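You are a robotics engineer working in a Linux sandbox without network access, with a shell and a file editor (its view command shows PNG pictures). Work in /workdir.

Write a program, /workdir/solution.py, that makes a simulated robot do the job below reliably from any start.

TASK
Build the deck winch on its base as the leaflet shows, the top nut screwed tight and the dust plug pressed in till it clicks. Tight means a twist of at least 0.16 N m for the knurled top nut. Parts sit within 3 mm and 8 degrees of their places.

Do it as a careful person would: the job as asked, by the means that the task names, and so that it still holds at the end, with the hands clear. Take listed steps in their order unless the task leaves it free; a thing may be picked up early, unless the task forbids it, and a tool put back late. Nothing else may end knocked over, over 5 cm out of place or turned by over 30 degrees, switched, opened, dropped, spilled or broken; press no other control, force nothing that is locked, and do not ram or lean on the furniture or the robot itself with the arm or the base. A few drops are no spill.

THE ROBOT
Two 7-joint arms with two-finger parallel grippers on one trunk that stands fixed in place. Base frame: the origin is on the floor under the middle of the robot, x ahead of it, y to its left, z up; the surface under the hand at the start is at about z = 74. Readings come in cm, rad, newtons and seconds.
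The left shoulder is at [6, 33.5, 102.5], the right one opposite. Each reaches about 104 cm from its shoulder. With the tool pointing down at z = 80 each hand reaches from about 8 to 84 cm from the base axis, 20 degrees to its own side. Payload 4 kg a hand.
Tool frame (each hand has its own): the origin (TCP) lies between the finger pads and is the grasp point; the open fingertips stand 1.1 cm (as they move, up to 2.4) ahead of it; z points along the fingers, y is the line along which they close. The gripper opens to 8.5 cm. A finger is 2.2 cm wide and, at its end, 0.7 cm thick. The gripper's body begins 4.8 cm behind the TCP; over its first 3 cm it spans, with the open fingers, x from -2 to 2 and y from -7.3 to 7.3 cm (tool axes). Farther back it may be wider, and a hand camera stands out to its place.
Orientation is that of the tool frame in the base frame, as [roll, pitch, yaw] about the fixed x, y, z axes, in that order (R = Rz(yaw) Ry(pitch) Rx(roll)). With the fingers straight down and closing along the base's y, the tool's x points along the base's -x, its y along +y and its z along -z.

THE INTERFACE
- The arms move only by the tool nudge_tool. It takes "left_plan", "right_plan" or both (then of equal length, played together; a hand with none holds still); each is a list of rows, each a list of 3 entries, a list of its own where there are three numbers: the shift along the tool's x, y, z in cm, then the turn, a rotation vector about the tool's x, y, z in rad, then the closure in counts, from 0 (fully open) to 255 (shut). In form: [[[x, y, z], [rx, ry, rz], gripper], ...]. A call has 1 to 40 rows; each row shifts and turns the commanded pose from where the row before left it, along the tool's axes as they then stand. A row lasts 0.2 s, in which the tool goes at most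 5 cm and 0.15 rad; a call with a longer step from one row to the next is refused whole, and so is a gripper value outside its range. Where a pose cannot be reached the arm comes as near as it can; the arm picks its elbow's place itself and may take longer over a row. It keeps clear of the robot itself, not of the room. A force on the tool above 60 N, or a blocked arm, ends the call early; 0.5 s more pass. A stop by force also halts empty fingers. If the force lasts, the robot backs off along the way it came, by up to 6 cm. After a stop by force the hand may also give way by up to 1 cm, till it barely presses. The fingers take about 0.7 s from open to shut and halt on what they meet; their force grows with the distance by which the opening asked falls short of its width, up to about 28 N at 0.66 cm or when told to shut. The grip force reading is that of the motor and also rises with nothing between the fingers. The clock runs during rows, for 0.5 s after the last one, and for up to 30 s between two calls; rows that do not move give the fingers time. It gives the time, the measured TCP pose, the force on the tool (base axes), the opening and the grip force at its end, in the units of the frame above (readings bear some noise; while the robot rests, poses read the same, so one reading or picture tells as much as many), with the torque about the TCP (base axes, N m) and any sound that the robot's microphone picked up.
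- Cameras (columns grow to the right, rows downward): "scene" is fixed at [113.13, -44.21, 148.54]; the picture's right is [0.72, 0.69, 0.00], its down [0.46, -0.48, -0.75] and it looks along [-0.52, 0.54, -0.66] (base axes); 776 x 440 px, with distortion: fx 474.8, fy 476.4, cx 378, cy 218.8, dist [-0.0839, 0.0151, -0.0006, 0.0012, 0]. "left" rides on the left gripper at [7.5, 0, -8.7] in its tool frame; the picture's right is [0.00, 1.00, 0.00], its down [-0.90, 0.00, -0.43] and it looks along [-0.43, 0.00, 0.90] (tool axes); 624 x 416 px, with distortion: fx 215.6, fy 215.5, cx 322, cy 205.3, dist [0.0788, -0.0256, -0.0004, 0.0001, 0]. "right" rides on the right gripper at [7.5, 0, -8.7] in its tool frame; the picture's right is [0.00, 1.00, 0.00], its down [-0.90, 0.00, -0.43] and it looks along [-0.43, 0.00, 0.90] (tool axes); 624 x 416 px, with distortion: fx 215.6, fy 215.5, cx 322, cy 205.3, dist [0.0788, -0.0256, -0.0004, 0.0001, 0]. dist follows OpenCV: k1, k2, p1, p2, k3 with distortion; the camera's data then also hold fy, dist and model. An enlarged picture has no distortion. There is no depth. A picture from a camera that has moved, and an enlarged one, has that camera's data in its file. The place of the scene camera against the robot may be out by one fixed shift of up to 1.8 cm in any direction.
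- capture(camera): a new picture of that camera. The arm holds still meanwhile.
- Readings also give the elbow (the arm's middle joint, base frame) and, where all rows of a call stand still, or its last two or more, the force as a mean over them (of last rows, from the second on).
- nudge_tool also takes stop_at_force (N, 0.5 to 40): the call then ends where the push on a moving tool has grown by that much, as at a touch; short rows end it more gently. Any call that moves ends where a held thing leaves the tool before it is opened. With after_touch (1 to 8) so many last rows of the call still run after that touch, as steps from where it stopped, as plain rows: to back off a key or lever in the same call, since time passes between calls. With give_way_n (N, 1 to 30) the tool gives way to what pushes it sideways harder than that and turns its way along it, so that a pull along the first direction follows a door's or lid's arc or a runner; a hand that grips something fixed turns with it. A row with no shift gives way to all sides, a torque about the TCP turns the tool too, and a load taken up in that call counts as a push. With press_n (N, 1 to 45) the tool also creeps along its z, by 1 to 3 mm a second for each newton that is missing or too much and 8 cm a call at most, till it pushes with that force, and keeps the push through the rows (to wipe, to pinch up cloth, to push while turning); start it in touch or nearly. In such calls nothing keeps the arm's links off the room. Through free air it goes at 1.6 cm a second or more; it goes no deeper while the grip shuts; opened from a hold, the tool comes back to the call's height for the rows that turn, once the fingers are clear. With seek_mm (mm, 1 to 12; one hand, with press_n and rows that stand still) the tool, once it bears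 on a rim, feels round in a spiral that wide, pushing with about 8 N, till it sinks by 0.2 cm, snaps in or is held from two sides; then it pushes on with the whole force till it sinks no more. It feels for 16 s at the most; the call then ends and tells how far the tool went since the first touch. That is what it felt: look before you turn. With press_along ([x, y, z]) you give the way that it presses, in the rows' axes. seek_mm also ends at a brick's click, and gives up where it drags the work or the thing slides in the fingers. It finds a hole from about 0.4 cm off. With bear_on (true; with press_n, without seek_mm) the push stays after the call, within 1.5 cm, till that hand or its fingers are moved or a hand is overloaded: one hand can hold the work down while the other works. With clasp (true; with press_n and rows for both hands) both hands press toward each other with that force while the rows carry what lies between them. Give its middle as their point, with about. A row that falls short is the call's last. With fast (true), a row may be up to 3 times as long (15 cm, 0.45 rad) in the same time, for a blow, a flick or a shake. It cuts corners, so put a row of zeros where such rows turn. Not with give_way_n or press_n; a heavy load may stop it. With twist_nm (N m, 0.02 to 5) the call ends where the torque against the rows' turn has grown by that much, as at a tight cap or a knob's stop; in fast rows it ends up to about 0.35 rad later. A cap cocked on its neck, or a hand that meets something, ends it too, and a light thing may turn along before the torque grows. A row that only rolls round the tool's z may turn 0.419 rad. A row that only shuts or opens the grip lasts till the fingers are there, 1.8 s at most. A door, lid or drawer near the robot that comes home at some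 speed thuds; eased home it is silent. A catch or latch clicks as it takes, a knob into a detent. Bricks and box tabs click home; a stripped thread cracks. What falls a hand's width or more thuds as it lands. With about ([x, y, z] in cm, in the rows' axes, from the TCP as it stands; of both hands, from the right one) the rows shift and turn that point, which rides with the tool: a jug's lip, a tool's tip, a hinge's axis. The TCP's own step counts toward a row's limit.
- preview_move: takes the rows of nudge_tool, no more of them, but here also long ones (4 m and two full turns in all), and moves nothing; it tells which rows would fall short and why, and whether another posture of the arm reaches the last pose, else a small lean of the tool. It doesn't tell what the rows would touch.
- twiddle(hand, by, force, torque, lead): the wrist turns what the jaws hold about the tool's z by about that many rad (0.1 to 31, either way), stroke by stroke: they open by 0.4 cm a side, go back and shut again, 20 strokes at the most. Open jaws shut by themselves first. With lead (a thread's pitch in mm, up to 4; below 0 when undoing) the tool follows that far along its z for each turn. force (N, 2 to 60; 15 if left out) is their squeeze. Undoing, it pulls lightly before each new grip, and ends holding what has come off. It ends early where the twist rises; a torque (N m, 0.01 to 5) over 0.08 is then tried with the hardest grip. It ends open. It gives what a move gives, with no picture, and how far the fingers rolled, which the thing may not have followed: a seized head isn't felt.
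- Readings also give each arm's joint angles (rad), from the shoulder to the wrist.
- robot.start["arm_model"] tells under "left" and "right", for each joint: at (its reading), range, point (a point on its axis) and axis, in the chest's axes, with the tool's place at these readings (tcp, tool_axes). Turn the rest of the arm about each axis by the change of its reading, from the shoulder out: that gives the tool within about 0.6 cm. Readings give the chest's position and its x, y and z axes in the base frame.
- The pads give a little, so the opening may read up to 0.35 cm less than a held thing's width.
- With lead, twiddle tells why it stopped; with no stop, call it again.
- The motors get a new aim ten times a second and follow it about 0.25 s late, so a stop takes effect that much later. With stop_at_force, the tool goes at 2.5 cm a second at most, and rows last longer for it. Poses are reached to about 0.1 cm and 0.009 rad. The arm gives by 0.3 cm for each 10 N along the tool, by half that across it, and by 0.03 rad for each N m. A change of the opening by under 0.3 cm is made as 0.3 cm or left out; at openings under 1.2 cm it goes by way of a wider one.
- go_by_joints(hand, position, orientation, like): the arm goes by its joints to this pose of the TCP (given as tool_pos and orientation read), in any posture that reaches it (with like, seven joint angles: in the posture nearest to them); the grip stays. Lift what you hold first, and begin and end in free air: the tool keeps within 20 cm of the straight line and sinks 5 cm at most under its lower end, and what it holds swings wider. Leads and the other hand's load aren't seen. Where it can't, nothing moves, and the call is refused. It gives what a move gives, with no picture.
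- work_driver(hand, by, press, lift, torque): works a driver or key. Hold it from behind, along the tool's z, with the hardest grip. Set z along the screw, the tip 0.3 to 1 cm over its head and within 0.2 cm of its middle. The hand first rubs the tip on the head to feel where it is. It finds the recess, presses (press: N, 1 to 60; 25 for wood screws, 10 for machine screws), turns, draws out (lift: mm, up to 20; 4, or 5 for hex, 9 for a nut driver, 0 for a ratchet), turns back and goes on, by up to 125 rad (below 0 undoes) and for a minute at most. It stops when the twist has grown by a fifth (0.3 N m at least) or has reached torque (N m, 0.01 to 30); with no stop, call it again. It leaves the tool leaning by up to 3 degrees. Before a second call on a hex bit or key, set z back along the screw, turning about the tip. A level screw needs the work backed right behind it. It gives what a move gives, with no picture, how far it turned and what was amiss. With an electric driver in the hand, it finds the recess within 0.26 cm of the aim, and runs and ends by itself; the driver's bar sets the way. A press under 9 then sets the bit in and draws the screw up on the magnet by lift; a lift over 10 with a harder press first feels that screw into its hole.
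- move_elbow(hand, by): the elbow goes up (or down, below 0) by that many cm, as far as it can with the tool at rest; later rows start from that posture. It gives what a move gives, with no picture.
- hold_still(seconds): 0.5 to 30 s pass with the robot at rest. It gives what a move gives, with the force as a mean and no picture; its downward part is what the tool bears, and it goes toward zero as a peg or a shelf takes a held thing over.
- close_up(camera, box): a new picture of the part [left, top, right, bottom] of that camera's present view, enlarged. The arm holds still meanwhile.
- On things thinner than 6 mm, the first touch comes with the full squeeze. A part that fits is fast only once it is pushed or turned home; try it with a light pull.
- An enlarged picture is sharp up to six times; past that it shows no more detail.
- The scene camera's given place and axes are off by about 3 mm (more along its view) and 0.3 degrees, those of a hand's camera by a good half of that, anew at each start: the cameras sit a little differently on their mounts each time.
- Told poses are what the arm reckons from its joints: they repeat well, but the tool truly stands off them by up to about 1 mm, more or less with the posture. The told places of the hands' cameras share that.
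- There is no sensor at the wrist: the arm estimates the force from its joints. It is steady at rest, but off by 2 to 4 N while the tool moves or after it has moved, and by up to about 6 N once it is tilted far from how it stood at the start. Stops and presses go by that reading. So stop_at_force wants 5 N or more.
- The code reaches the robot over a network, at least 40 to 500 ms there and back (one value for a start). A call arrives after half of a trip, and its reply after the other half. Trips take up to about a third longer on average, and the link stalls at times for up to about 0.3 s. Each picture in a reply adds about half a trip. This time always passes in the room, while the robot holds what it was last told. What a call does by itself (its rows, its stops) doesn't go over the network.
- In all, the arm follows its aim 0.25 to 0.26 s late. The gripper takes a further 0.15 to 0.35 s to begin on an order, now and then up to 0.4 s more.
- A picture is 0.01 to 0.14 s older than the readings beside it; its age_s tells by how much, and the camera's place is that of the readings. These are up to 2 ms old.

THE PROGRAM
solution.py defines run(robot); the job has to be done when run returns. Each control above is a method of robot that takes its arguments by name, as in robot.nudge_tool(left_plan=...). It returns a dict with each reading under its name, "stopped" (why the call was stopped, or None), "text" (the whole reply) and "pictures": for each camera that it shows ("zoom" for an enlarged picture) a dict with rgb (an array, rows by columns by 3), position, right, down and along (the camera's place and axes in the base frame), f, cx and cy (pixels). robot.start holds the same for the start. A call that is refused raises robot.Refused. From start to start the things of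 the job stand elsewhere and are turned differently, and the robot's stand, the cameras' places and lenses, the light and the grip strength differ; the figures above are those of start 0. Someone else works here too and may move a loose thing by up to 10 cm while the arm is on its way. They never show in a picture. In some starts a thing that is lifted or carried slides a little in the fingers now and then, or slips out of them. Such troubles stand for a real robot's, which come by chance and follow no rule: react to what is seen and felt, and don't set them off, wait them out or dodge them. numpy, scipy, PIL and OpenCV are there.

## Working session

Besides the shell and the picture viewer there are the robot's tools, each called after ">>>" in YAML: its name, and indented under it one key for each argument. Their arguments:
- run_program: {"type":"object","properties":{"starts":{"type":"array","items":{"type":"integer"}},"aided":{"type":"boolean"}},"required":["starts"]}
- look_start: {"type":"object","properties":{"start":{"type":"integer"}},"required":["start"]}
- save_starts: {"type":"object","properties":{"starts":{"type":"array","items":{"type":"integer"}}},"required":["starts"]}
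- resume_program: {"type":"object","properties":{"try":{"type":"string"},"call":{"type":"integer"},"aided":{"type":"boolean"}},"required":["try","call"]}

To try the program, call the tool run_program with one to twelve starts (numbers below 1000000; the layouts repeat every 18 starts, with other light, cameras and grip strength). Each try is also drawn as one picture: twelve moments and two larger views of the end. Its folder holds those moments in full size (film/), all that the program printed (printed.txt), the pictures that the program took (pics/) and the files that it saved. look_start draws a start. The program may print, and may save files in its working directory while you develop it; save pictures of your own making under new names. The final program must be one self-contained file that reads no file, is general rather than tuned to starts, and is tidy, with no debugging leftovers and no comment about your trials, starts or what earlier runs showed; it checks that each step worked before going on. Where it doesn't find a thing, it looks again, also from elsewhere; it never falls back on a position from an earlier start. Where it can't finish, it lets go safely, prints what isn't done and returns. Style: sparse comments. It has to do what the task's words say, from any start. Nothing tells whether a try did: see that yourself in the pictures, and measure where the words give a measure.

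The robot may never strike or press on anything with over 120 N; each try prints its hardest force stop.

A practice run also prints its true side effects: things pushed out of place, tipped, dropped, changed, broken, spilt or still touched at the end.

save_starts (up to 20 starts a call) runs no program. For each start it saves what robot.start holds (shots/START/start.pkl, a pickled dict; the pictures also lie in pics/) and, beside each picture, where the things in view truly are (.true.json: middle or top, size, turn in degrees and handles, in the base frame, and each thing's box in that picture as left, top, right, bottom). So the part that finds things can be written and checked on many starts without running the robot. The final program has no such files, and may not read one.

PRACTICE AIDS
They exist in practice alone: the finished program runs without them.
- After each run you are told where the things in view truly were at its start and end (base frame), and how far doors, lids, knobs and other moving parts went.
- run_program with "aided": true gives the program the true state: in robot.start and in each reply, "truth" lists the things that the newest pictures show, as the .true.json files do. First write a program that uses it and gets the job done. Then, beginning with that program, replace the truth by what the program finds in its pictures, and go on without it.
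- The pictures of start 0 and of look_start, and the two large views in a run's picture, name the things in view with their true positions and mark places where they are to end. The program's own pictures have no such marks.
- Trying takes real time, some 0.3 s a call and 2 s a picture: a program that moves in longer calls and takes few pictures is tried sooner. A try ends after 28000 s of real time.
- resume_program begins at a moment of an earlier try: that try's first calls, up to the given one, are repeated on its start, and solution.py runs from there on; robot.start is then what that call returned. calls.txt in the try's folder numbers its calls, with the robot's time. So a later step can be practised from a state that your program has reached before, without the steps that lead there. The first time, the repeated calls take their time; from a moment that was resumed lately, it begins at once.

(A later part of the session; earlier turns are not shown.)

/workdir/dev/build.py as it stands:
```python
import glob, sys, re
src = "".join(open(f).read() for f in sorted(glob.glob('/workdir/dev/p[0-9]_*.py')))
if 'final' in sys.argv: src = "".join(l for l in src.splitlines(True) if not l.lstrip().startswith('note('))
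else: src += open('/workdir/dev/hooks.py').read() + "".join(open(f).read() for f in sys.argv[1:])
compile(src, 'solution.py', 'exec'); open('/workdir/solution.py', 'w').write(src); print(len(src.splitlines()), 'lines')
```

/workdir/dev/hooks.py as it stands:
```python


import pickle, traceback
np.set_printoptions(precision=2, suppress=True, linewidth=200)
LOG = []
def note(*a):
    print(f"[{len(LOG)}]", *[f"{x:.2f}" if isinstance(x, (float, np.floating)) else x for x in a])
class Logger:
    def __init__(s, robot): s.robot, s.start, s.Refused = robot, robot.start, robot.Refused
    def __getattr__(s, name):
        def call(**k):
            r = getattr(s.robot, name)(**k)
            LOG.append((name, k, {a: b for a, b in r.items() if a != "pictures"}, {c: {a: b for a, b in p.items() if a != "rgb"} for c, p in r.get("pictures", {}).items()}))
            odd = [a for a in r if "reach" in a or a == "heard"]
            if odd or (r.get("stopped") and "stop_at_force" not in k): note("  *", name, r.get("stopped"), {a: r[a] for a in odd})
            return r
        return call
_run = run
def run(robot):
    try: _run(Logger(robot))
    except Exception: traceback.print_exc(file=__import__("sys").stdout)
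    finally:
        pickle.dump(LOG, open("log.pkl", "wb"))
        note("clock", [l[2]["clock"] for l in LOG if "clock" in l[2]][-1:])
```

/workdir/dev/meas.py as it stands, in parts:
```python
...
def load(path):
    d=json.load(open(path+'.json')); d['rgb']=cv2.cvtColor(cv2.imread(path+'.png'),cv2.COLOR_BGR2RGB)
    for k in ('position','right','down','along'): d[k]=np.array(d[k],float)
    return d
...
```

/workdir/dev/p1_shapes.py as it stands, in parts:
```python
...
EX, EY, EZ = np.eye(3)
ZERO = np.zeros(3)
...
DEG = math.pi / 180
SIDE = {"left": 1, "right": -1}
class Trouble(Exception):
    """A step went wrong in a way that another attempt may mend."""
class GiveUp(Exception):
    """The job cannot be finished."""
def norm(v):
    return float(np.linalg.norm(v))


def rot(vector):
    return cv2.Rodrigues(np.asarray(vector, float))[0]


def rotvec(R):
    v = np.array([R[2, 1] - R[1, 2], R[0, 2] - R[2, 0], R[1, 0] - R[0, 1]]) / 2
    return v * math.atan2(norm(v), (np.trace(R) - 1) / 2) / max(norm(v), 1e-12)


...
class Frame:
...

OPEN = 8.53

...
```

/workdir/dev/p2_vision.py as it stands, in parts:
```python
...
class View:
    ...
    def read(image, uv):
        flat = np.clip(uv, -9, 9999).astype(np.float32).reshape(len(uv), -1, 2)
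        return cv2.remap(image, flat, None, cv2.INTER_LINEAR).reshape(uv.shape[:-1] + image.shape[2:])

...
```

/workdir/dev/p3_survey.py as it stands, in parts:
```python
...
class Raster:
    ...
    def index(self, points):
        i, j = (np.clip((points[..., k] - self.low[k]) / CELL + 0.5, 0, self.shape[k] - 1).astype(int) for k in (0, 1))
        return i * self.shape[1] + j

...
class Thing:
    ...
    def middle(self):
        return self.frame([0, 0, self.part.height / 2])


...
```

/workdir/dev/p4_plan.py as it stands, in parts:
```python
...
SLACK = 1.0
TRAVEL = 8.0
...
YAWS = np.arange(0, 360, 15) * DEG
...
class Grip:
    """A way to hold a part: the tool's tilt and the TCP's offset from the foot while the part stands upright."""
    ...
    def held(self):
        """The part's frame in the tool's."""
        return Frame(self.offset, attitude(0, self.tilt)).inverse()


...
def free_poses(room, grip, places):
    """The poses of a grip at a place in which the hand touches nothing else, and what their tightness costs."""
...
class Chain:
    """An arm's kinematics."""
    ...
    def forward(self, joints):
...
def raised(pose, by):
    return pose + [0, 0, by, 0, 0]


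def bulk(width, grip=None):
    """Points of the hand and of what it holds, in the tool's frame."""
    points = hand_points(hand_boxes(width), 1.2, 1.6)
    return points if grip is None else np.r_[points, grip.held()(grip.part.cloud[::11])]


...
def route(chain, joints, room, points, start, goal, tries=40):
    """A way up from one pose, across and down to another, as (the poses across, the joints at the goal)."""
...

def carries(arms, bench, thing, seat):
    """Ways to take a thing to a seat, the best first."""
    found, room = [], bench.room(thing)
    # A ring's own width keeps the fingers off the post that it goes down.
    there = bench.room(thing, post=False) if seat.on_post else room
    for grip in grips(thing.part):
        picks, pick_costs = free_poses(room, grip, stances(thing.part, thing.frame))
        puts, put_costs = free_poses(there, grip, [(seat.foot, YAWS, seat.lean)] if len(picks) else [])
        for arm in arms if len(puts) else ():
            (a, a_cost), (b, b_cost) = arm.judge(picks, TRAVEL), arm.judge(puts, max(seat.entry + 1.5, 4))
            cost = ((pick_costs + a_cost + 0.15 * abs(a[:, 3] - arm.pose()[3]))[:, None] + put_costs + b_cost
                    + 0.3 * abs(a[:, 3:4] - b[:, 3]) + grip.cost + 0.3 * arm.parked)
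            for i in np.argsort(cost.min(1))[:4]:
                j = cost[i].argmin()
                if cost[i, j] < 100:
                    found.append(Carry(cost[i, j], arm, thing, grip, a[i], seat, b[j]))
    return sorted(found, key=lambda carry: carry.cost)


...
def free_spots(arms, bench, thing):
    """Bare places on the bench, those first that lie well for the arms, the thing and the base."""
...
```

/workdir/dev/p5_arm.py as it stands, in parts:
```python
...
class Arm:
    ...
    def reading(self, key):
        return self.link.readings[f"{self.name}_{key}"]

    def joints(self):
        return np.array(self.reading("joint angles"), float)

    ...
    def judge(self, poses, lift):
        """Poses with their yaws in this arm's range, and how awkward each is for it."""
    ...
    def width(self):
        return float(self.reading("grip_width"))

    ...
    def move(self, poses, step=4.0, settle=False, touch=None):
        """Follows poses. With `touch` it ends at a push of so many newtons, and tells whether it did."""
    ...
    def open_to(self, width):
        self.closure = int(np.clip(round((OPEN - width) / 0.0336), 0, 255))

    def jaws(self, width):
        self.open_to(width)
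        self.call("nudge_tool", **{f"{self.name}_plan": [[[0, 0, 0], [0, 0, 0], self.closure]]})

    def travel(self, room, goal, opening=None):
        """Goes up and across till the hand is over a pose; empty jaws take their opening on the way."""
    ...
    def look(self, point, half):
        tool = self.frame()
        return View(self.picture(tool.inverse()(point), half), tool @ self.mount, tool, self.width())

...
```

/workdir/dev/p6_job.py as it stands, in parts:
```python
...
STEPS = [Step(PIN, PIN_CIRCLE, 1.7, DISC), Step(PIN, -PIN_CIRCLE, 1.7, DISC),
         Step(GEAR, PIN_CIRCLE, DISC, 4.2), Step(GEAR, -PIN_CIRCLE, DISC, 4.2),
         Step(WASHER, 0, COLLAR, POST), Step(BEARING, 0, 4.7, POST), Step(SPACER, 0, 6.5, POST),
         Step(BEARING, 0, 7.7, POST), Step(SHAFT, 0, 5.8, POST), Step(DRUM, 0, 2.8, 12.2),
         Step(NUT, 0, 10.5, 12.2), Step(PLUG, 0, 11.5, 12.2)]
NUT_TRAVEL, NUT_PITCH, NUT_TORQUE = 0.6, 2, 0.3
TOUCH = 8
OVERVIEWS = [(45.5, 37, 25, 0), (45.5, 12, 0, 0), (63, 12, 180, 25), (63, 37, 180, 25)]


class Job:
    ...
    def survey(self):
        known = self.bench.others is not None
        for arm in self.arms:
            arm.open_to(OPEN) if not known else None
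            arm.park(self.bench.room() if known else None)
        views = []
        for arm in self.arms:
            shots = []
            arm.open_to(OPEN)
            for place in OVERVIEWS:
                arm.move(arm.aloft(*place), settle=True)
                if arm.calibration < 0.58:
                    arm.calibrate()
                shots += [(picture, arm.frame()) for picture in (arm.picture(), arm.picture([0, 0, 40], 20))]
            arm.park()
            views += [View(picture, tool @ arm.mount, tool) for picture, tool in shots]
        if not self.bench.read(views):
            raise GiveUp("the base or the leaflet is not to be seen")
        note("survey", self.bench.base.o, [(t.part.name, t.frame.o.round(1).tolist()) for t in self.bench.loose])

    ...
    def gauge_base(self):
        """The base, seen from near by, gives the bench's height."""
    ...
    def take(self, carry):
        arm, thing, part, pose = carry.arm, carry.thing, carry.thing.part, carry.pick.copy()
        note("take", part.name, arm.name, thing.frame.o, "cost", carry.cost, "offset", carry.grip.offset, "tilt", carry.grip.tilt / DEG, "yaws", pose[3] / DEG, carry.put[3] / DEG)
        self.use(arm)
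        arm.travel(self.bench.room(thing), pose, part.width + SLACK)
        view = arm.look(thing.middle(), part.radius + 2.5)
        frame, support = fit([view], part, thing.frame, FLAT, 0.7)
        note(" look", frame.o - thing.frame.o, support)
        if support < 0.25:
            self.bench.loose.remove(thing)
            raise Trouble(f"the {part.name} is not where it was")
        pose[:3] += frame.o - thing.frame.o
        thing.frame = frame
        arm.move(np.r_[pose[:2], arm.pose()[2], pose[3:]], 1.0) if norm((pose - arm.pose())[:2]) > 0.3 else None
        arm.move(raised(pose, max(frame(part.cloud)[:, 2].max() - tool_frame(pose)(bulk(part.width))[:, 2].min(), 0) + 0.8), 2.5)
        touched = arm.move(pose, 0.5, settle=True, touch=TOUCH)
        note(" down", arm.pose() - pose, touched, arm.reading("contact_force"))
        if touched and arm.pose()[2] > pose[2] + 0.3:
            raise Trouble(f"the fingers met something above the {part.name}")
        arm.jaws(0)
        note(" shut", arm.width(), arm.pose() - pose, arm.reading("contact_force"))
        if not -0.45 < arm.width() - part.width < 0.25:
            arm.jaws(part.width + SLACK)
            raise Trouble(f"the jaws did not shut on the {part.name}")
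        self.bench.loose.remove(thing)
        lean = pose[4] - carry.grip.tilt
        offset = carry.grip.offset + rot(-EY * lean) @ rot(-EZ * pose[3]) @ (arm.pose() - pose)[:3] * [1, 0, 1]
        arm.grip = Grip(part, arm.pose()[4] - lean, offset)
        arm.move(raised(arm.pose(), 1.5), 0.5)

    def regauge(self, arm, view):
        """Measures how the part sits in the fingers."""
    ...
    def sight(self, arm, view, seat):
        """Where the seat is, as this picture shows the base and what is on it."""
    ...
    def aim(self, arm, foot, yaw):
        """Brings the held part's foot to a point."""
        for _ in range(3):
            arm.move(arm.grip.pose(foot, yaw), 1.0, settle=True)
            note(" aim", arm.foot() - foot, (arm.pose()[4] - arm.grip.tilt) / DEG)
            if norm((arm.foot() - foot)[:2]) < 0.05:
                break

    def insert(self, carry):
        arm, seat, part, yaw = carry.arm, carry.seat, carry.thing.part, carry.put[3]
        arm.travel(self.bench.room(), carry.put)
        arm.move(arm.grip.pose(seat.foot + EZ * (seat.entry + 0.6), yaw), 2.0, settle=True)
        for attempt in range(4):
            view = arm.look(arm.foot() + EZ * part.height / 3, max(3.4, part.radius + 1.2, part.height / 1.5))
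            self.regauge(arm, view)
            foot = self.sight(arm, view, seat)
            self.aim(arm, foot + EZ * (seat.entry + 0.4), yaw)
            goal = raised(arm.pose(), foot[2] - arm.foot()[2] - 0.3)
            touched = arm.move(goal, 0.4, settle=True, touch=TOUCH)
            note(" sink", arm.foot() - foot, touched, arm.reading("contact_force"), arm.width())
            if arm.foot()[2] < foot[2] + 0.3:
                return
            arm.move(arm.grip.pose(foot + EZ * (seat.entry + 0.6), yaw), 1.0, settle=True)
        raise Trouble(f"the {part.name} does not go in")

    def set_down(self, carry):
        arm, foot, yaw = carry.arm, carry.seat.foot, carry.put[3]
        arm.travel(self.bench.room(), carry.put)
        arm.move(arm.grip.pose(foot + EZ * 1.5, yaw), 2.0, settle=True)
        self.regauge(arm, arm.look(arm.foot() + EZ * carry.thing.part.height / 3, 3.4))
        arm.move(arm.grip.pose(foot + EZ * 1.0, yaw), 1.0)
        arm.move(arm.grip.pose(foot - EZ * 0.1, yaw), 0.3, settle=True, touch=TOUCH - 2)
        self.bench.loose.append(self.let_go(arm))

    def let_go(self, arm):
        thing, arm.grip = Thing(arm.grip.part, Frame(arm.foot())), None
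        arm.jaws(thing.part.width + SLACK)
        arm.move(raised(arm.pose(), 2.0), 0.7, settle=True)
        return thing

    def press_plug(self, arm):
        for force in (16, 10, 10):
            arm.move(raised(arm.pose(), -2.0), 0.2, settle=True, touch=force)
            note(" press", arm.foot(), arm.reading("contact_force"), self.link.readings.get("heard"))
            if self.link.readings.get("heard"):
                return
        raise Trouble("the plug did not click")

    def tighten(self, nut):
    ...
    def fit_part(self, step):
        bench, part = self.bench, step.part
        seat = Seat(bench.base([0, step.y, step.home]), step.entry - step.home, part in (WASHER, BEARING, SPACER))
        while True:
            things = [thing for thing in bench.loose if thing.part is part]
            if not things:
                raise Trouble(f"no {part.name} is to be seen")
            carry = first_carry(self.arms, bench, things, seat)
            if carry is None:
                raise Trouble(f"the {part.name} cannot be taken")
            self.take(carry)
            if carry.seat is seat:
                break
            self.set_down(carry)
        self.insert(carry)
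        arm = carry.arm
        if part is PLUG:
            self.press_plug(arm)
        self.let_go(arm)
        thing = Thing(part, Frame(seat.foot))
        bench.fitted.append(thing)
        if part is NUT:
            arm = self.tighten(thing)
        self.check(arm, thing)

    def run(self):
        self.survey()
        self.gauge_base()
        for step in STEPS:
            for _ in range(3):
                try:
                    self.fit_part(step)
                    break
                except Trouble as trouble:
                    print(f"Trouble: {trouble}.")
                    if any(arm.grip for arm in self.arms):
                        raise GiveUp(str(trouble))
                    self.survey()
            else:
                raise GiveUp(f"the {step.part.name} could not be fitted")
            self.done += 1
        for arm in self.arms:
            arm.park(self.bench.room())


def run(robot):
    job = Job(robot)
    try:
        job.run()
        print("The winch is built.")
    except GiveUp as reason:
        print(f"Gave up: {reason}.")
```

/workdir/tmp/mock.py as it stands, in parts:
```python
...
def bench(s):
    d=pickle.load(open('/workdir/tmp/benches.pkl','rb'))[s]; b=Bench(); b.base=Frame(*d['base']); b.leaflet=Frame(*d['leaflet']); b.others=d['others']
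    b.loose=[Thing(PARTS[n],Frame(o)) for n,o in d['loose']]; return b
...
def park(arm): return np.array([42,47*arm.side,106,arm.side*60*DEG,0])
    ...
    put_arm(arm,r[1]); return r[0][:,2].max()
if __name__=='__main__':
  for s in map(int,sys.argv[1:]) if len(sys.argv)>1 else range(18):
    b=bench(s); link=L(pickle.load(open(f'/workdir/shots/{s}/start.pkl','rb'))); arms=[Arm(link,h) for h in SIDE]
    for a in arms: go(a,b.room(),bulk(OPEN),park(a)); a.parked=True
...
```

```bash
cd /workdir; ls runs/021_start1 runs/021_start1/film; python3 - <<'E'
import pickle
log=pickle.load(open('runs/021_start1/log.pkl','rb'))
t=0
for i,(n,k,r,p) in enumerate(log[:135]):
    c=r.get('clock')
    rows=len(k.get('left_plan',k.get('right_plan',[])))
    print(i+1,n,rows,k.get('stop_at_force',''),None if c is None else round(c-t,1),end=' | ')
    if c: t=c
print()
print(log[45][2]['text'])
print(log[43][2])
E
```

```text
runs/021_start1:
calls.txt
film
film.png
log.pkl
pics
printed.txt
solution.py

runs/021_start1/film:
00_0s.png
01_28s.png
02_60s.png
03_85s.png
04_113s.png
05_142s.png
06_169s.png
07_214s.png
08_269s.png
09_334s.png
10_420s.png
11_583s.png
1 nudge_tool 10  2.8 | 2 nudge_tool 10  2.7 | 3 nudge_tool 10  2.6 | 4 close_up 0  None | 5 capture 0  None | 6 close_up 0  None | 7 nudge_tool 12  4.0 | 8 capture 0  None | 9 close_up 0  None | 10 nudge_tool 29  7.0 | 11 capture 0  None | 12 close_up 0  None | 13 nudge_tool 12  3.6 | 14 capture 0  None | 15 close_up 0  None | 16 nudge_tool 18  4.8 | 17 nudge_tool 10  2.8 | 18 close_up 0  None | 19 capture 0  None | 20 close_up 0  None | 21 nudge_tool 12  3.9 | 22 capture 0  None | 23 close_up 0  None | 24 nudge_tool 29  7.1 | 25 capture 0  None | 26 close_up 0  None | 27 nudge_tool 12  3.6 | 28 capture 0  None | 29 close_up 0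  None | 30 nudge_tool 18  4.8 | 31 nudge_tool 17  10.3 | 32 close_up 0  None | 33 nudge_tool 17  5.0 | 34 nudge_tool 3  1.3 | 35 nudge_tool 18  4.3 | 36 close_up 0  None | 37 nudge_tool 4  1.7 | 38 nudge_tool 8 8 2.3 | 39 nudge_tool 1  1.5 | 40 nudge_tool 6  1.9 | 41 nudge_tool 5  1.7 | 42 nudge_tool 12  3.0 | 43 nudge_tool 10  2.7 | 44 close_up 0  None | 45 nudge_tool 6  2.2 | 46 nudge_tool 8 8 2.0 | 47 nudge_tool 1  1.2 | 48 nudge_tool 8  2.3 | 49 close_up 0  None | 50 nudge_tool 4  2.0 | 51 nudge_tool 19  4.5 | 52 nudge_tool 3  1.3 | 53 nudge_tool 21  4.9 | 54 close_up 0  None | 55 nudge_tool 4  1.8 | 56 nudge_tool 8 8 2.3 | 57 nudge_tool 1  1.4 | 58 nudge_tool 6  1.9 | 59 nudge_tool 5  1.7 | 60 nudge_tool 19  4.5 | 61 nudge_tool 9  2.5 | 62 close_up 0  None | 63 nudge_tool 6  2.2 | 64 nudge_tool 8 8 1.9 | 65 nudge_tool 1  1.3 | 66 nudge_tool 8  2.3 | 67 close_up 0  None | 68 nudge_tool 4  2.3 | 69 nudge_tool 12  3.1 | 70 close_up 0  None | 71 nudge_tool 5  2.0 | 72 nudge_tool 7 8 2.1 | 73 nudge_tool 1  1.2 | 74 nudge_tool 6  1.9 | 75 nudge_tool 5  1.7 | 76 nudge_tool 12  3.1 | 77 nudge_tool 9  2.5 | 78 close_up 0  None | 79 nudge_tool 6  2.2 | 80 nudge_tool 6  1.9 | 81 nudge_tool 9 8 2.4 | 82 nudge_tool 1  1.7 | 83 nudge_tool 8  2.3 | 84 close_up 0  None | 85 nudge_tool 3  1.9 | 86 nudge_tool 12  3.0 | 87 close_up 0  None | 88 nudge_tool 5  2.0 | 89 nudge_tool 7 8 2.1 | 90 nudge_tool 1  1.2 | 91 nudge_tool 6  1.9 | 92 nudge_tool 5  1.7 | 93 nudge_tool 14  3.5 | 94 nudge_tool 9  2.5 | 95 close_up 0  None | 96 nudge_tool 6  2.2 | 97 nudge_tool 9 8 2.2 | 98 nudge_tool 1  1.2 | 99 nudge_tool 8  2.3 | 100 close_up 0  None | 101 nudge_tool 3  1.9 | 102 nudge_tool 17  4.1 | 103 nudge_tool 3  1.3 | 104 nudge_tool 21  4.9 | 105 close_up 0  None | 106 nudge_tool 5  2.0 | 107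 nudge_tool 6 8 1.9 | 108 nudge_tool 1  1.7 | 109 nudge_tool 6  1.9 | 110 nudge_tool 5  1.8 | 111 nudge_tool 19  4.4 | 112 nudge_tool 6  1.9 | 113 close_up 0  None | 114 nudge_tool 6  2.2 | 115 nudge_tool 21 8 4.9 | 116 nudge_tool 1  1.7 | 117 nudge_tool 8  2.3 | 118 close_up 0  None | 119 nudge_tool 4  2.4 | 120 nudge_tool 15  3.7 | 121 close_up 0  None | 122 nudge_tool 5  2.0 | 123 nudge_tool 8 8 2.2 | 124 nudge_tool 1  1.8 | 125 nudge_tool 6  1.9 | 126 nudge_tool 5  1.7 | 127 nudge_tool 21  4.9 | 128 nudge_tool 6  1.9 | 129 close_up 0  None | 130 nudge_tool 6  2.2 | 131 nudge_tool 6  2.1 | 132 nudge_tool 21 8 4.8 | 133 nudge_tool 1  1.7 | 134 nudge_tool 8  2.3 | 135 close_up 0  None | 
clock: 89.6
left_tool_pos: [56.97, -3.42, 79.72]
left_orientation: [3.141, -0.209, -1.572]
left_contact_force: [1.0, -1.4, 1.2]
left_mean force: [-1.48, 0.44, 8.59]
left_torque: [0.24, 0.33, -0.13]
left_grip_width: 0.79
left_finger_force: 42.7
left_joint angles: [0.478, 0.923, -0.103, 1.262, -0.131, 0.855, 1.117]
left_elbow: [35.99, 18.1, 127.89]
right_tool_pos: [41.95, -46.95, 105.91]
right_orientation: [3.136, 0.005, 2.094]
right_contact_force: [0.8, -0.5, -0.5]
right_mean force: [0.7, -0.5, -0.74]
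right_torque: [0.01, 0.07, 0.07]
right_grip_width: 8.53
right_finger_force: 0.0
right_joint angles: [-0.904, 0.244, -0.675, 1.595, 0.155, 1.351, 2.304]
right_elbow: [11.5, -41.1, 143.39]
left joints allow a turn about the tool's z of: [2.618, -4.712]
chest position: [0.0, 0.0, 102.49]
chest axes: [[1.0, 0.0, 0.0], [0.0, 1.0, 0.0], [0.0, 0.0, 1.0]]
stopped in row 7 (left hand): the force on the tool changed by as much as was asked; the commanded pose now lies on the row's line, as far along as the tool got
{'stopped': None, 'text': '3.97 times; it has an f, cx and cy of its own', '3.97 times; it has an f, cx and cy of its own': '', 'truth': [{'name': 'gear pin', 'centre': [57.0, -3.9, 78.6], 'size': [0.8, 0.8, 2.5], 'yaw': -123.0, 'tilt': 0, 'foot_top_z': [77.3, 79.8]}, {'name': 'winch gear', 'centre': [66.3, -15.3, 74.6], 'size': [2.8, 2.8, 1.2], 'yaw': -136.0, 'tilt': 0, 'foot_top_z': [74.0, 75.2]}, {'name': 'roller bearing', 'centre': [71.8, 28.9, 74.9], 'size': [3.6, 3.6, 1.8], 'yaw': -172.0, 'tilt': 0, 'foot_top_z': [74.0, 75.8]}, {'name': 'gear pin', 'centre': [49.4, -5.2, 75.2], 'size': [0.8, 0.8, 2.5], 'yaw': -32.0, 'tilt': 0, 'foot_top_z': [74.0, 76.5]}, {'name': 'winch gear', 'centre': [72.5, 5.5, 74.6], 'size': [2.8, 2.8, 1.2], 'yaw': -144.0, 'tilt': 0, 'foot_top_z': [74.0, 75.2]}, {'name': 'roller bearing', 'centre': [68.0, -5.7, 74.9], 'size': [3.6, 3.6, 1.8], 'yaw': -160.0, 'tilt': 0, 'foot_top_z': [74.0, 75.8]}, {'name': 'thrust washer', 'centre': [59.0, 23.0, 75.0], 'size': [4.4, 4.4, 0.4], 'yaw': -90.0, 'tilt': 0, 'foot_top_z': [74.8, 75.2]}, {'name': 'bearing spacer', 'centre': [45.4, -15.6, 74.6], 'size': [3.5, 3.5, 1.2], 'yaw': 53.0, 'tilt': 0, 'foot_top_z': [74.0, 75.2]}, {'name': 'winch drum', 'centre': [57.9, -34.4, 77.5], 'size': [10.6, 10.6, 7.0],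 'yaw': 55.0, 'tilt': 0, 'foot_top_z': [74.0, 80.9]}, {'name': 'drive shaft', 'centre': [57.8, -20.2, 77.2], 'size': [2.2, 2.2, 6.4], 'yaw': -118.0, 'tilt': 0, 'foot_top_z': [74.0, 80.4]}, {'name': 'knurled top nut', 'centre': [62.5, 10.2, 74.7], 'size': [4.5, 4.5, 1.4], 'yaw': 99.0, 'tilt': 0, 'foot_top_z': [74.0, 75.4]}, {'name': 'dust plug', 'centre': [44.5, -5.8, 74.9], 'size': [2.5, 2.5, 1.8], 'yaw': -7.0, 'tilt': 0, 'foot_top_z': [74.0, 75.8]}, {'name': 'winch leaflet', 'centre': [89.8, -19.1, 87.3], 'size': [42.0, 19.3, 26.5], 'yaw': -84.0, 'tilt': 0, 'foot_top_z': [74.0, 100.5]}]}
```

View /workdir/start0/pics/000_scene.png

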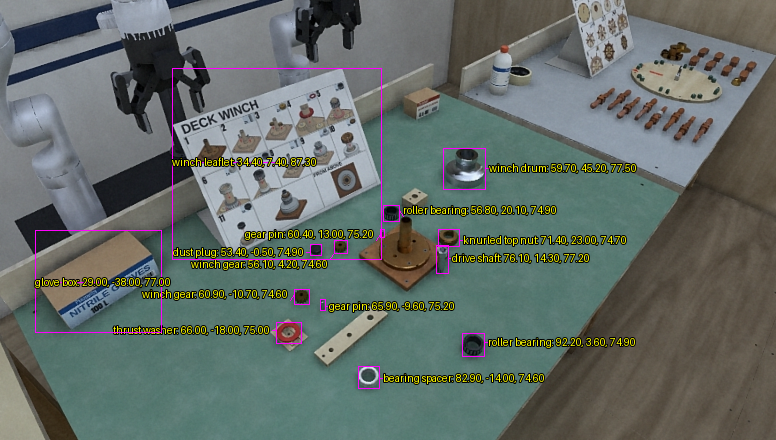

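```bash
cd /workdir; head -8 runs/021_start1/calls.txt | cut -c1-200; tail -3 runs/021_start1/calls.txt | cut -c1-200; python3 - <<'E'
import pickle
log=pickle.load(open('runs/021_start1/log.pkl','rb'))
print(log[223][2]['text']); print(log[224][2]['text'])
st=pickle.load(open('shots/3/start.pkl','rb')); print(st.keys()); print({k:v for k,v in st['pictures']['scene'].items() if k!='rgb'})
for r in ('012_start0','014_start0','013_start0'):
    import os
    print(r, os.listdir('runs/'+r))
E
grep -n -i "left the tool" runs/01[0-8]*/printed.txt | cut -c1-400
```

```text
1 2.8 s nudge_tool
2 5.5 s nudge_tool
3 8.1 s nudge_tool
4 8.3 s close_up
5 8.6 s capture
6 8.9 s close_up
7 12.1 s nudge_tool
8 12.2 s capture
246 577.1 s close_up
247 581.3 s nudge_tool
248 582.6 s nudge_tool
clock: 483.9
left_tool_pos: [56.95, -7.05, 86.71]
left_orientation: [3.133, -0.002, 2.922]
left_contact_force: [0.5, -0.4, 0.5]
left_mean force: [0.53, -0.48, 0.5]
left_torque: [0.02, 0.36, 0.02]
left_grip_width: 6.7
left_finger_force: 0.0
left_joint angles: [0.48, 1.03, -0.541, 0.864, 0.475, 1.351, 2.468]
left_elbow: [38.09, 17.01, 124.4]
right_tool_pos: [42.0, -47.05, 106.05]
right_orientation: [3.141, -0.002, 2.089]
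right_contact_force: [1.4, -0.6, -0.1]
right_mean force: [1.38, -0.48, -0.04]
right_torque: [-0.06, 0.23, 0.11]
right_grip_width: 6.8
right_finger_force: 0.1
right_joint angles: [-0.857, 0.243, -0.614, 1.581, 0.141, 1.363, 2.318]
right_elbow: [11.9, -40.79, 143.4]
chest position: [0.0, 0.0, 102.49]
chest axes: [[1.0, 0.0, 0.0], [0.0, 1.0, 0.0], [0.0, 0.0, 1.0]]
fingers rolled: 12.008
strokes: 5
clock: 538.1
left_tool_pos: [56.97, -7.06, 86.54]
left_orientation: [-3.133, 0.002, -0.869]
left_contact_force: [-0.1, -1.0, 0.1]
left_mean force: [-0.07, -0.94, 0.0]
left_torque: [0.22, 0.07, 0.09]
left_grip_width: 6.7
left_finger_force: 0.0
left_joint angles: [0.641, 0.972, -0.072, 0.885, 0.072, 1.286, 0.168]
left_elbow: [34.1, 12.69, 126.29]
right_tool_pos: [42.0, -47.05, 106.05]
right_orientation: [3.141, -0.002, 2.089]
right_contact_force: [0.5, -0.6, 0.6]
right_mean force: [0.55, -0.67, 0.64]
right_torque: [0.07, -0.01, -0.05]
right_grip_width: 6.8
right_finger_force: 0.0
right_joint angles: [-0.857, 0.243, -0.614, 1.581, 0.141, 1.363, 2.318]
right_elbow: [11.9, -40.79, 143.4]
chest position: [0.0, 0.0, 102.49]
chest axes: [[1.0, 0.0, 0.0], [0.0, 1.0, 0.0], [0.0, 0.0, 1.0]]
fingers rolled: 6.859
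strokes: 5
stopped: the twist at the wrist rose to the torque asked for
dict_keys(['stopped', 'text', 'clock', 'left_tool_pos', 'left_orientation', 'left_contact_force', 'left_torque', 'left_grip_width', 'left_finger_force', 'left_joint angles', 'left_elbow', 'right_tool_pos', 'right_orientation', 'right_contact_force', 'right_torque', 'right_grip_width', 'right_finger_force', 'right_joint angles', 'right_elbow', 'chest position', 'chest axes', 'pictures', 'arm_model'])
{'position': array([ 16.64,  68.05, 185.61]), 'right': array([-0.881 , -0.4732,  0.    ]), 'down': array([-0.3618,  0.6737, -0.6444]), 'along': array([ 0.3049, -0.5677, -0.7647]), 'f': 563.5, 'cx': 378.0, 'cy': 218.8, 'fy': 565.3, 'dist': array([-0.0839,  0.0151, -0.0006,  0.0012,  0.    ]), 'model': 'radial', 'age_s': 0.032}
012_start0 ['film', 'calls.txt', 'solution.py', 'printed.txt', 'pics', 'log.pkl', 'film.png']
014_start0 ['film', 'calls.txt', 'solution.py', 'printed.txt', 'pics', 'log.pkl', 'film.png']
013_start0 ['film', 'calls.txt', 'solution.py', 'printed.txt', 'pics', 'log.pkl', 'film.png']
runs/014_start0/printed.txt:28:p [59.73 45.26 96.03] F [-1.1  0.7  0.5] T [-0.2  -0.13  0.11] w 0.0 ff 22.1 t 334.6 stopped in row 4 (left hand): the held thing left the tool; the commanded pose is now the measured one {}
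runs/014_start0/printed.txt:40:    if r['stopped'] and 'left the tool' in r['stopped']: print(brief(h,r)); b.save(); raise SystemError('lost')
```

```bash
cd /workdir; python3 - <<'E'
import re
p=open('dev/p4_plan.py').read()
p=p.replace('''def carries(arms, bench, thing, seat):''','''def behind_post(bench, seat, yaws):
    """Whether the post would hide a seat beside it from the hand's camera."""
    x, y, _ = seat.foot - bench.base.o
    return (1 < math.hypot(x, y) < 5) & (np.cos(yaws - math.atan2(y, x)) > 0.75)


def carries(arms, bench, thing, seat):''')
p=p.replace('''        for arm in arms if len(puts) else ():
''','''        put_costs += 8 * behind_post(bench, seat, puts[:, 3])
        for arm in arms if len(puts) else ():
''')
open('dev/p4_plan.py','w').write(p)

p=open('dev/p6_job.py').read()
a=p.index('    def insert(self, carry):'); b=p.index('    def let_go(self, arm):')
p=p[:a]+'''    def insert(self, carry):
        arm, seat, part, yaw = carry.arm, carry.seat, carry.thing.part, carry.put[3]
        arm.travel(self.bench.room(), carry.put)
        for aside in HUNT:
            arm.move(arm.grip.pose(seat.foot + EZ * (seat.entry + 0.9), yaw), 2.0, settle=True)
            view = arm.look(arm.foot() + EZ * part.height / 3, max(3.4, part.radius + 1.2, part.height / 1.5))
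            self.regauge(arm, view)
            foot = self.sight(arm, view, seat)
            self.aim(arm, foot + aside + EZ * (seat.entry + 0.6), yaw)
            touched = arm.move(raised(arm.pose(), foot[2] - arm.foot()[2] - 0.3), 0.4, settle=True, touch=TOUCH)
            above = arm.foot()[2] - foot[2]
            note(" sink", arm.foot() - foot, touched, arm.reading("contact_force"), arm.width())
            if above < min(seat.entry - 0.3, 1.0):
                return
            if abs(above - seat.entry) < 0.8:
                # It stands on the rim, which tells how low it hangs in the fingers.
                arm.grip = Grip(part, arm.grip.tilt, arm.grip.offset + EZ * (above - seat.entry))
            arm.move(raised(arm.pose(), foot[2] + seat.entry + 0.9 - arm.foot()[2]), 1.0)
        raise Trouble(f"the {part.name} does not go in")

    def set_down(self, arm, foot, pose):
        part = arm.grip.part
        arm.travel(self.bench.room(), pose)
        arm.move(arm.grip.pose(foot + EZ * 1.8, pose[3]), 2.0, settle=True)
        self.regauge(arm, arm.look(arm.foot() + EZ * part.height / 3, max(3.4, part.radius + 1.2, part.height / 1.5)))
        arm.move(arm.grip.pose(foot + EZ * 1.0, pose[3]), 1.0)
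        arm.move(arm.grip.pose(foot - EZ * 0.1, pose[3]), 0.3, settle=True, touch=TOUCH - 2)
        thing = Thing(part, Frame(np.r_[arm.foot()[:2], foot[2]]))
        self.let_go(arm)
        self.bench.loose.append(thing)

    def put_aside(self, arm):
        """Stands what the hand holds on a bare place."""
        room, points = self.bench.room(), bulk(arm.width(), arm.grip)
        for spot in free_spots([arm], self.bench, Thing(arm.grip.part, Frame(arm.foot()))):
            poses, costs = arm.judge(np.array([arm.grip.pose(spot, yaw) for yaw in YAWS]), TRAVEL)
            free = free_poses(room, arm.grip, [(spot, YAWS, 0.0)])[0][:, 3]
            costs += 0.3 * abs(poses[:, 3] - arm.pose()[3]) + 20 * ~np.isin(YAWS, free)
            for pose in poses[np.argsort(costs)[:3]]:
                if route(arm.chain, arm.joints(), room, points, arm.pose(), pose):
                    return self.set_down(arm, spot, pose)
        raise Trouble(f"there is no place for the {arm.grip.part.name}")

'''+p[b:]
p=p.replace('''        thing, arm.grip = Thing(arm.grip.part, Frame(arm.foot())), None
        arm.jaws(thing.part.width + SLACK)
        arm.move(raised(arm.pose(), 2.0), 0.7, settle=True)
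        return thing
''','''        part, arm.grip = arm.grip.part, None
        arm.jaws(part.width + SLACK)
        arm.move(raised(arm.pose(), 2.0), 0.7, settle=True)
''')
p=p.replace("            self.set_down(carry)\n","            self.set_down(carry.arm, carry.seat.foot, carry.put)\n")
p=p.replace('''TOUCH = 8
''','''TOUCH = 8
HUNT = [ZERO, ZERO] + [rot(EZ * angle * DEG) @ EX * 0.17 for angle in (0, 180, 120, 300, 240, 60)]
''')
p=p.replace('''        arm.move(np.r_[pose[:2], arm.pose()[2], pose[3:]], 1.0) if norm((pose - arm.pose())[:2]) > 0.3 else None
''','''        if norm((pose - arm.pose())[:2]) > 0.3:
            arm.move(np.r_[pose[:2], arm.pose()[2], pose[3:]], 1.0)
''')
p=p.replace('''            arm.open_to(OPEN) if not known else None
''','')
a=p.index('    def run(self):'); b=p.index('def run(robot):')
p=p[:a]+'''    def recover(self):
        for arm in self.arms:
            if arm.grip:
                self.put_aside(arm)
        self.survey()

    def build(self, step):
        for attempt in range(4):
            try:
                if attempt:
                    self.recover()
                return self.fit_part(step)
            except (Trouble, self.link.robot.Refused) as trouble:
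                print(f"Trouble: {trouble}.")
        raise GiveUp(f"the {step.part.name} could not be fitted")

    def run(self):
        if self.bench.base is None:
            self.survey()
            self.gauge_base()
        for step in STEPS[self.done:]:
            self.build(step)
            self.done += 1
        for arm in self.arms:
            arm.park(self.bench.room())


'''+p[b:]
open('dev/p6_job.py','w').write(p)
E
cat >> dev/hooks.py <<'E'
SNAPS = []
def snap(job, label):
    b = job.bench
    fr = lambda f: None if f is None else (f.o.copy(), f.R.copy())
    th = lambda ts: [(t.part.name, fr(t.frame)) for t in ts]
    SNAPS.append(dict(call=len(LOG), label=label, done=job.done, level=b.level, base=fr(b.base), leaflet=fr(b.leaflet),
                      others=None if b.others is None else b.others.astype(np.float16), loose=th(b.loose), fitted=th(b.fitted),
                      arms=[dict(mount=fr(a.mount), calibration=a.calibration, closure=a.closure, parked=a.parked, turned=a.turned, mid_yaw=a.mid_yaw,
                                 grip=a.grip and (a.grip.part.name, a.grip.tilt, a.grip.offset)) for a in job.arms]))
def _snapped(name):
    inner = getattr(Job, name)
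    def method(s, *a):
        snap(s, name)
        return inner(s, *a)
    setattr(Job, name, method)
for _n in ("fit_part", "recover"): _snapped(_n)
_run2 = run
def run(robot):
    try: _run2(robot)
    finally:
        import gzip
        st = {k: v for k, v in robot.start.items() if k != "pictures"}
        st["pictures"] = {c: {a: b for a, b in p.items() if a != "rgb"} for c, p in robot.start.get("pictures", {}).items()}
        pickle.dump((st, SNAPS), gzip.open("snaps.pkl.gz", "wb"))
E
cat > dev/h_skip.py <<'E'
def _build(s, step):
    for attempt in range(4):
        try:
            if attempt: s.recover()
            return s.fit_part(step)
        except (Trouble, s.link.robot.Refused) as trouble:
            note("TROUBLE", trouble)
            if "to be seen" in str(trouble) and attempt: break
    note("SKIPPED", step.part.name)
Job.build = _build
E
python3 dev/build.py dev/h_skip.py; timeout 550 python3 tmp/mock.py 0 3 4 5 6 | grep -E "layout|pin|gear|!!|NO"
```

```text
1380 lines
layout 0 [68.074 12.016 74.   ]
   ear pin [ 66. -10.] l c4.7 g1.3 tilt -12 yaw 285>270 span 69 64 z 106 90 sw -17 t0.5 
   ear pin [60. 13.] l c6.2 g4.1 tilt -12 yaw 30>60 span 54 67 z 88 90 sw 8 t0.2 
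   gear    [56.  4.] l c2.1 g1.2 tilt -12 yaw 270>270 span 55 64 z 88 89 sw -15 t0.6 
   gear    [ 61. -11.] l c4.3 g1.2 tilt -12 yaw 270>90 span 66 70 z 88 89 sw 2 t0.3 
layout 3 [ 62.03  -12.032  74.   ]
   ear pin [ 52. -15.] r c2.4 g1.1 tilt 0 yaw -90>-90 span 50 62 z 106 89 sw 33 t0.5 
   ear pin [49.  7.] r c2.9 g1.1 tilt 0 yaw -270>-270 span 59 60 z 88 89 sw -1 t0.3 
   gear    [69.  8.] l c3.3 g1.2 tilt -12 yaw 270>270 span 66 67 z 106 89 sw -1 t0.6 
   gear    [76. 16.] r c7.5 g3.1 tilt -36 yaw -300>-270 span 69 56 z 106 89 sw 26 t0.4 
layout 4 [ 62.106 -12.027  74.   ]
   ear pin [74. -9.] r c3.4 g1.3 tilt -12 yaw -15>-90 span 68 65 z 106 89 sw 24 t0.5 
   ear pin [54. -6.] r c5.3 g1.1 tilt 0 yaw 0>-270 span 55 60 z 88 89 sw -8 t0.3 
   gear    [72. 18.] l c3.3 g1.2 tilt -12 yaw 270>270 span 67 67 z 106 89 sw -19 t0.7 
   gear    [79. 10.] r c6.8 g3.1 tilt -36 yaw -300>-270 span 69 56 z 106 89 sw 19 t0.3 
layout 5 [67.969 17.028 74.   ]
   ear pin [56. 18.] l c2.9 g1.1 tilt 0 yaw 255>270 span 53 64 z 106 88 sw -8 t0.5 
   ear pin [53. 17.] l c2.5 g1.1 tilt 0 yaw 90>90 span 50 66 z 88 89 sw 28 t0.2 
   gear    [73. 26.] l c2.6 g0.5 tilt 0 yaw 270>270 span 67 64 z 88 88 sw -1 t0.5 
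   gear    [ 59. -20.] l c5.2 g1.2 tilt -12 yaw 285>90 span 69 68 z 88 89 sw 31 t0.3 
layout 6 [ 62.266 -11.975  74.   ]
   ear pin [72. 14.] l c4.8 g3.1 tilt -12 yaw 285>285 span 66 65 z 106 88 sw -19 t0.5 
   ear pin [76.  6.] r c6.9 g2.4 tilt -24 yaw 0>-270 span 69 57 z 106 90 sw 9 t0.3 
   gear    [46. -2.] r c2.0 g1.2 tilt -12 yaw -90>-90 span 55 65 z 88 89 sw 30 t0.5 
   gear    [64. 31.] l c0.3 g0.0 tilt 0 yaw 60>60 span 58 49 z 106 85 sw 6 t1.8 RELAY [40.6  0.  74. ]
   gear    [41.  0.] r c2.4 g1.2 tilt -12 yaw -270>-270 span 44 58 z 106 89 sw 10 t0.3 
```

```bash
cd /workdir; cat > tmp/dry.py <<'E'
"""kinematic dry run of the whole job: no pictures, no contacts"""
exec(open('/workdir/tmp/mock.py').read().split("STEPS=[")[0])
from scipy.spatial.transform import Rotation as Rot
VERB=False
def note(*a):
    if VERB or str(a[0]).startswith('take'): print('  ',*[round(x,2) if isinstance(x,float) else x for x in a])
class Dry:
    class Refused(Exception): pass
    def __init__(s,st):
        s.start=st; s.r={k:v for k,v in st.items() if k not in('pictures','arm_model')}; s.chain={h:Chain(st,h) for h in SIDE}; s.n=0; s.clock=0; s.script={}; s.held={h:0 for h in SIDE}
        s.q={h:np.array(st[h+'_joint angles'],float) for h in SIDE}; s.maxsw=0
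        for h in SIDE: s.put(h)
    def put(s,h):
        f=s.chain[h].forward(s.q[h])[0]; s.r[h+'_joint angles']=s.q[h].copy(); s.r[h+'_tool_pos']=f.o; s.r[h+'_orientation']=Rot.from_matrix(f.R).as_euler('xyz')
    def reply(s,**k): s.n+=1; return dict(s.r,**dict(dict(stopped=None),**k))
    def nudge_tool(s,stop_at_force=None,**plans):
        extra={}
        for key,rows in plans.items():
            if not key.endswith('_plan'): continue
            h=key[:-5]; c=s.chain[h]; goal=c.forward(s.q[h])[0]; assert 1<=len(rows)<=40,len(rows); s.clock+=0.7+0.2*len(rows)
            for sh,tu,g in rows:
                assert norm(sh)<=5 and norm(tu)<=0.15,(sh,tu)
                goal=goal@Frame(sh,rot(tu))
                for _ in range(4):
                    tool,P,A=c.forward(s.q[h]); J=np.r_[np.cross(A,tool.o-P).T/100,A.T]
                    s.q[h]=s.q[h]+J.T@np.linalg.solve(J@J.T+1e-6*np.eye(6),np.r_[(goal.o-tool.o)/100,rotvec(goal.R@tool.R.T)])
                if (s.q[h]<c.low).any() or (s.q[h]>c.high).any(): print('   JOINT LIMIT',h,s.q[h])
            w=OPEN-g*0.0336
            if g==255:
                if not s.held[h] and len(rows)==1:
                    t=min(s.job.bench.loose+s.job.bench.fitted,key=lambda t:norm(t.middle()-goal.o)); s.held[h]=t.part.width*(norm(t.middle()-goal.o)<8)
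                w=s.held[h]
            else: s.held[h]=0
            s.r[h+'_grip_width']=w; s.put(h)
            if stop_at_force and stop_at_force>12:
                extra['heard']='snap'
        return s.reply(**extra)
    def twiddle(s,**k): return s.reply(**{'stopped':'the twist at the wrist rose to the torque asked for','fingers rolled':18.9})
    def capture(s,camera,**k): return s.reply(pictures={camera:s.start['pictures'][camera],'zoom':s.start['pictures'][camera]})
    close_up=capture
    def hold_still(s,**k): return s.reply()
class View:
    def __init__(s,*a,**k): pass
def fit(views,shape,frame,*a,**k): return frame,0.6
Arm.calibrate=lambda s:None
def dry(s,prepare=None):
    robot=Dry(pickle.load(open(f'/workdir/shots/{s}/start.pkl','rb'))); job=robot.job=Job(robot); b0=bench(s)
    def read(views):
        if job.bench.base is None: job.bench.base,job.bench.leaflet,job.bench.others,job.bench.loose=b0.base,b0.leaflet,b0.others,b0.loose
        return True
    job.bench.read=read
    if prepare: prepare(job,robot)
    t=time.time(); job.run(); print('layout',s,'calls',robot.n,'clock',round(robot.clock),'cpu',round(time.time()-t,1))
if __name__=='__main__':
    def prep(job,robot):
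        ins=job.insert; n=[0]
        def insert(c):
            n[0]+=1
            if n[0] in (2,7): raise Trouble('test')
            ins(c)
        job.insert=insert
    for s in map(int,sys.argv[1:]): dry(s,prep)
E
timeout 550 python3 tmp/dry.py 6 0 2>&1 | cut -c1-170
```

```text
   take gear pin left [72.302 14.366 73.7  ] cost 4.81 offset [-1.194  0.     3.849] tilt -12.0 yaws 285.0 285.0
Trouble: the jaws did not shut on the gear pin.
   take gear pin left [72.302 14.366 73.7  ] cost 4.81 offset [-1.194  0.     3.849] tilt -12.0 yaws 285.0 285.0
Trouble: the jaws did not shut on the gear pin.
   take gear pin left [72.302 14.366 73.7  ] cost 4.81 offset [-1.194  0.     3.849] tilt -12.0 yaws 285.0 285.0
Trouble: the jaws did not shut on the gear pin.
   take gear pin left [72.302 14.366 73.7  ] cost 4.81 offset [-1.194  0.     3.849] tilt -12.0 yaws 285.0 285.0
Trouble: the jaws did not shut on the gear pin.
Traceback (most recent call last):
  File "/workdir/tmp/dry.py", line 62, in <module>
    for s in map(int,sys.argv[1:]): dry(s,prep)
                                    ~~~^^^^^^^^
  File "/workdir/tmp/dry.py", line 53, in dry
    t=time.time(); job.run(); print('layout',s,'calls',robot.n,'clock',round(robot.clock),'cpu',round(time.time()-t,1))
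                   ~~~~~~~^^
  File "/workdir/dev/p6_job.py", line 276, in run
    self.build(step)
    ~~~~~~~~~~^^^^^^
  File "/workdir/dev/p6_job.py", line 269, in build
    raise GiveUp(f"the {step.part.name} could not be fitted")
GiveUp: the gear pin could not be fitted
```

```bash
cd /workdir; sed -i 's/arm.jaws(0)/arm.jaws(SHUT)/' dev/p6_job.py; sed -i 's/^OPEN = 8.53$/OPEN, SHUT = 8.53, -0.1/' dev/p1_shapes.py; timeout 550 python3 tmp/dry.py 6 0 2>&1 | cut -c1-170
```

```text
   take gear pin left [72.302 14.366 73.7  ] cost 4.81 offset [-1.194  0.     3.849] tilt -12.0 yaws 285.0 285.0
   take gear pin right [75.537  6.084 73.7  ] cost 6.85 offset [-0.996  0.     3.836] tilt -24.0 yaws 0.0 -270.0
Trouble: test.
   take gear pin right [50.2 -7.2 73.7] cost 2.9 offset [-0.7    0.     3.648] tilt 0.0 yaws -270.0 -270.0
   take gear right [45.605 -2.405 73.7  ] cost 1.98 offset [-0.497  0.     2.787] tilt -12.0 yaws -90.0 -90.0
   take gear left [64.001 30.701 73.7  ] cost 0.3 offset [0.    0.    2.639] tilt 0.0 yaws 60.0 60.0
   take gear right [40.6 -0.  73.7] cost 2.36 offset [-0.497  0.     2.787] tilt -12.0 yaws -270.0 -270.0
   take thrust washer left [64.108 17.987 74.5  ] cost 5.34 offset [0.912 0.    2.146] tilt 33.0 yaws 180.0 105.0
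   take roller bearing right [43.497 11.277 73.7  ] cost 1.05 offset [0.    0.    2.666] tilt 0.0 yaws -60.0 -60.0
Trouble: test.
   take roller bearing right [47.6 -2.6 73.7] cost 0.3 offset [0.    0.    2.666] tilt 0.0 yaws -60.0 -60.0
   take bearing spacer left [66.293 11.82  73.7  ] cost 2.56 offset [-0.201  0.     2.671] tilt 12.0 yaws 135.0 135.0
   take roller bearing left [46.951 19.274 73.7  ] cost 1.63 offset [0.139 0.    2.688] tilt 12.0 yaws 105.0 135.0
   take drive shaft right [ 47.698 -13.205  73.7  ] cost 0.3 offset [0.    0.    7.625] tilt 0.0 yaws -60.0 -60.0
   take drum right [ 62.25  -47.358  73.7  ] cost 0.3 offset [0.    0.    6.455] tilt 0.0 yaws -60.0 -60.0
   take top nut right [ 54.151 -30.544  73.7  ] cost 0.24 offset [0.    0.    2.448] tilt 0.0 yaws -150.0 -150.0
   take dust plug right [70.738 -8.663 73.7  ] cost 3.14 offset [-0.7    0.     3.309] tilt 0.0 yaws -180.0 -180.0
layout 6 calls 347 clock 641 cpu 10.2
   take gear pin left [65.925 -9.538 73.7  ] cost 4.35 offset [-0.509  0.     3.794] tilt -12.0 yaws 285.0 270.0
   take gear pin left [60.347 12.933 73.7  ] cost 6.22 offset [-1.194  0.     4.099] tilt -12.0 yaws 30.0 60.0
Trouble: test.
   take gear pin left [53.4 12.  73.7] cost 2.55 offset [-0.7    0.     3.648] tilt 0.0 yaws 75.0 75.0
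   take gear left [56.054  4.182 73.7  ] cost 2.02 offset [-0.497  0.     2.787] tilt -12.0 yaws 270.0 270.0
   take gear left [ 60.829 -10.768  73.7  ] cost 4.22 offset [-0.497  0.     2.787] tilt -12.0 yaws 270.0 90.0
   take thrust washer right [ 66.072 -17.952  74.5  ] cost 5.84 offset [ 0.912 -0.     1.746] tilt 33.0 yaws -180.0 -105.0
   take roller bearing left [56.673 19.99  73.7  ] cost 0.63 offset [0.    0.    2.666] tilt 0.0 yaws 120.0 120.0
Trouble: test.
   take roller bearing left [53.2 11.6 73.7] cost 0.47 offset [0.    0.    2.666] tilt 0.0 yaws 60.0 60.0
   take bearing spacer right [ 83.031 -13.944  73.7  ] cost 3.89 offset [0.68  0.    2.782] tilt 33.0 yaws -135.0 -135.0
   take roller bearing left [92.288  3.588 73.7  ] cost 3.3 offset [1.253 0.    2.62 ] tilt 48.0 yaws 165.0 165.0
   take drive shaft left [76.202 14.288 73.7  ] cost 1.45 offset [0.504 0.    7.772] tilt 12.0 yaws 165.0 165.0
   take drum left [59.757 45.217 73.7  ] cost 0.4 offset [0.064 0.    6.485] tilt 12.0 yaws 165.0 165.0
   take top nut left [71.523 23.062 73.7  ] cost 0.85 offset [0.    0.    2.448] tilt 0.0 yaws 105.0 105.0
   take dust plug left [53.342 -0.556 73.7  ] cost 0.66 offset [0.    0.    3.309] tilt 0.0 yaws 150.0 150.0
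layout 0 calls 325 clock 582 cpu 7.9
```

```bash
cd /workdir; python3 dev/build.py dev/h_skip.py
```

```text
1380 lines
```

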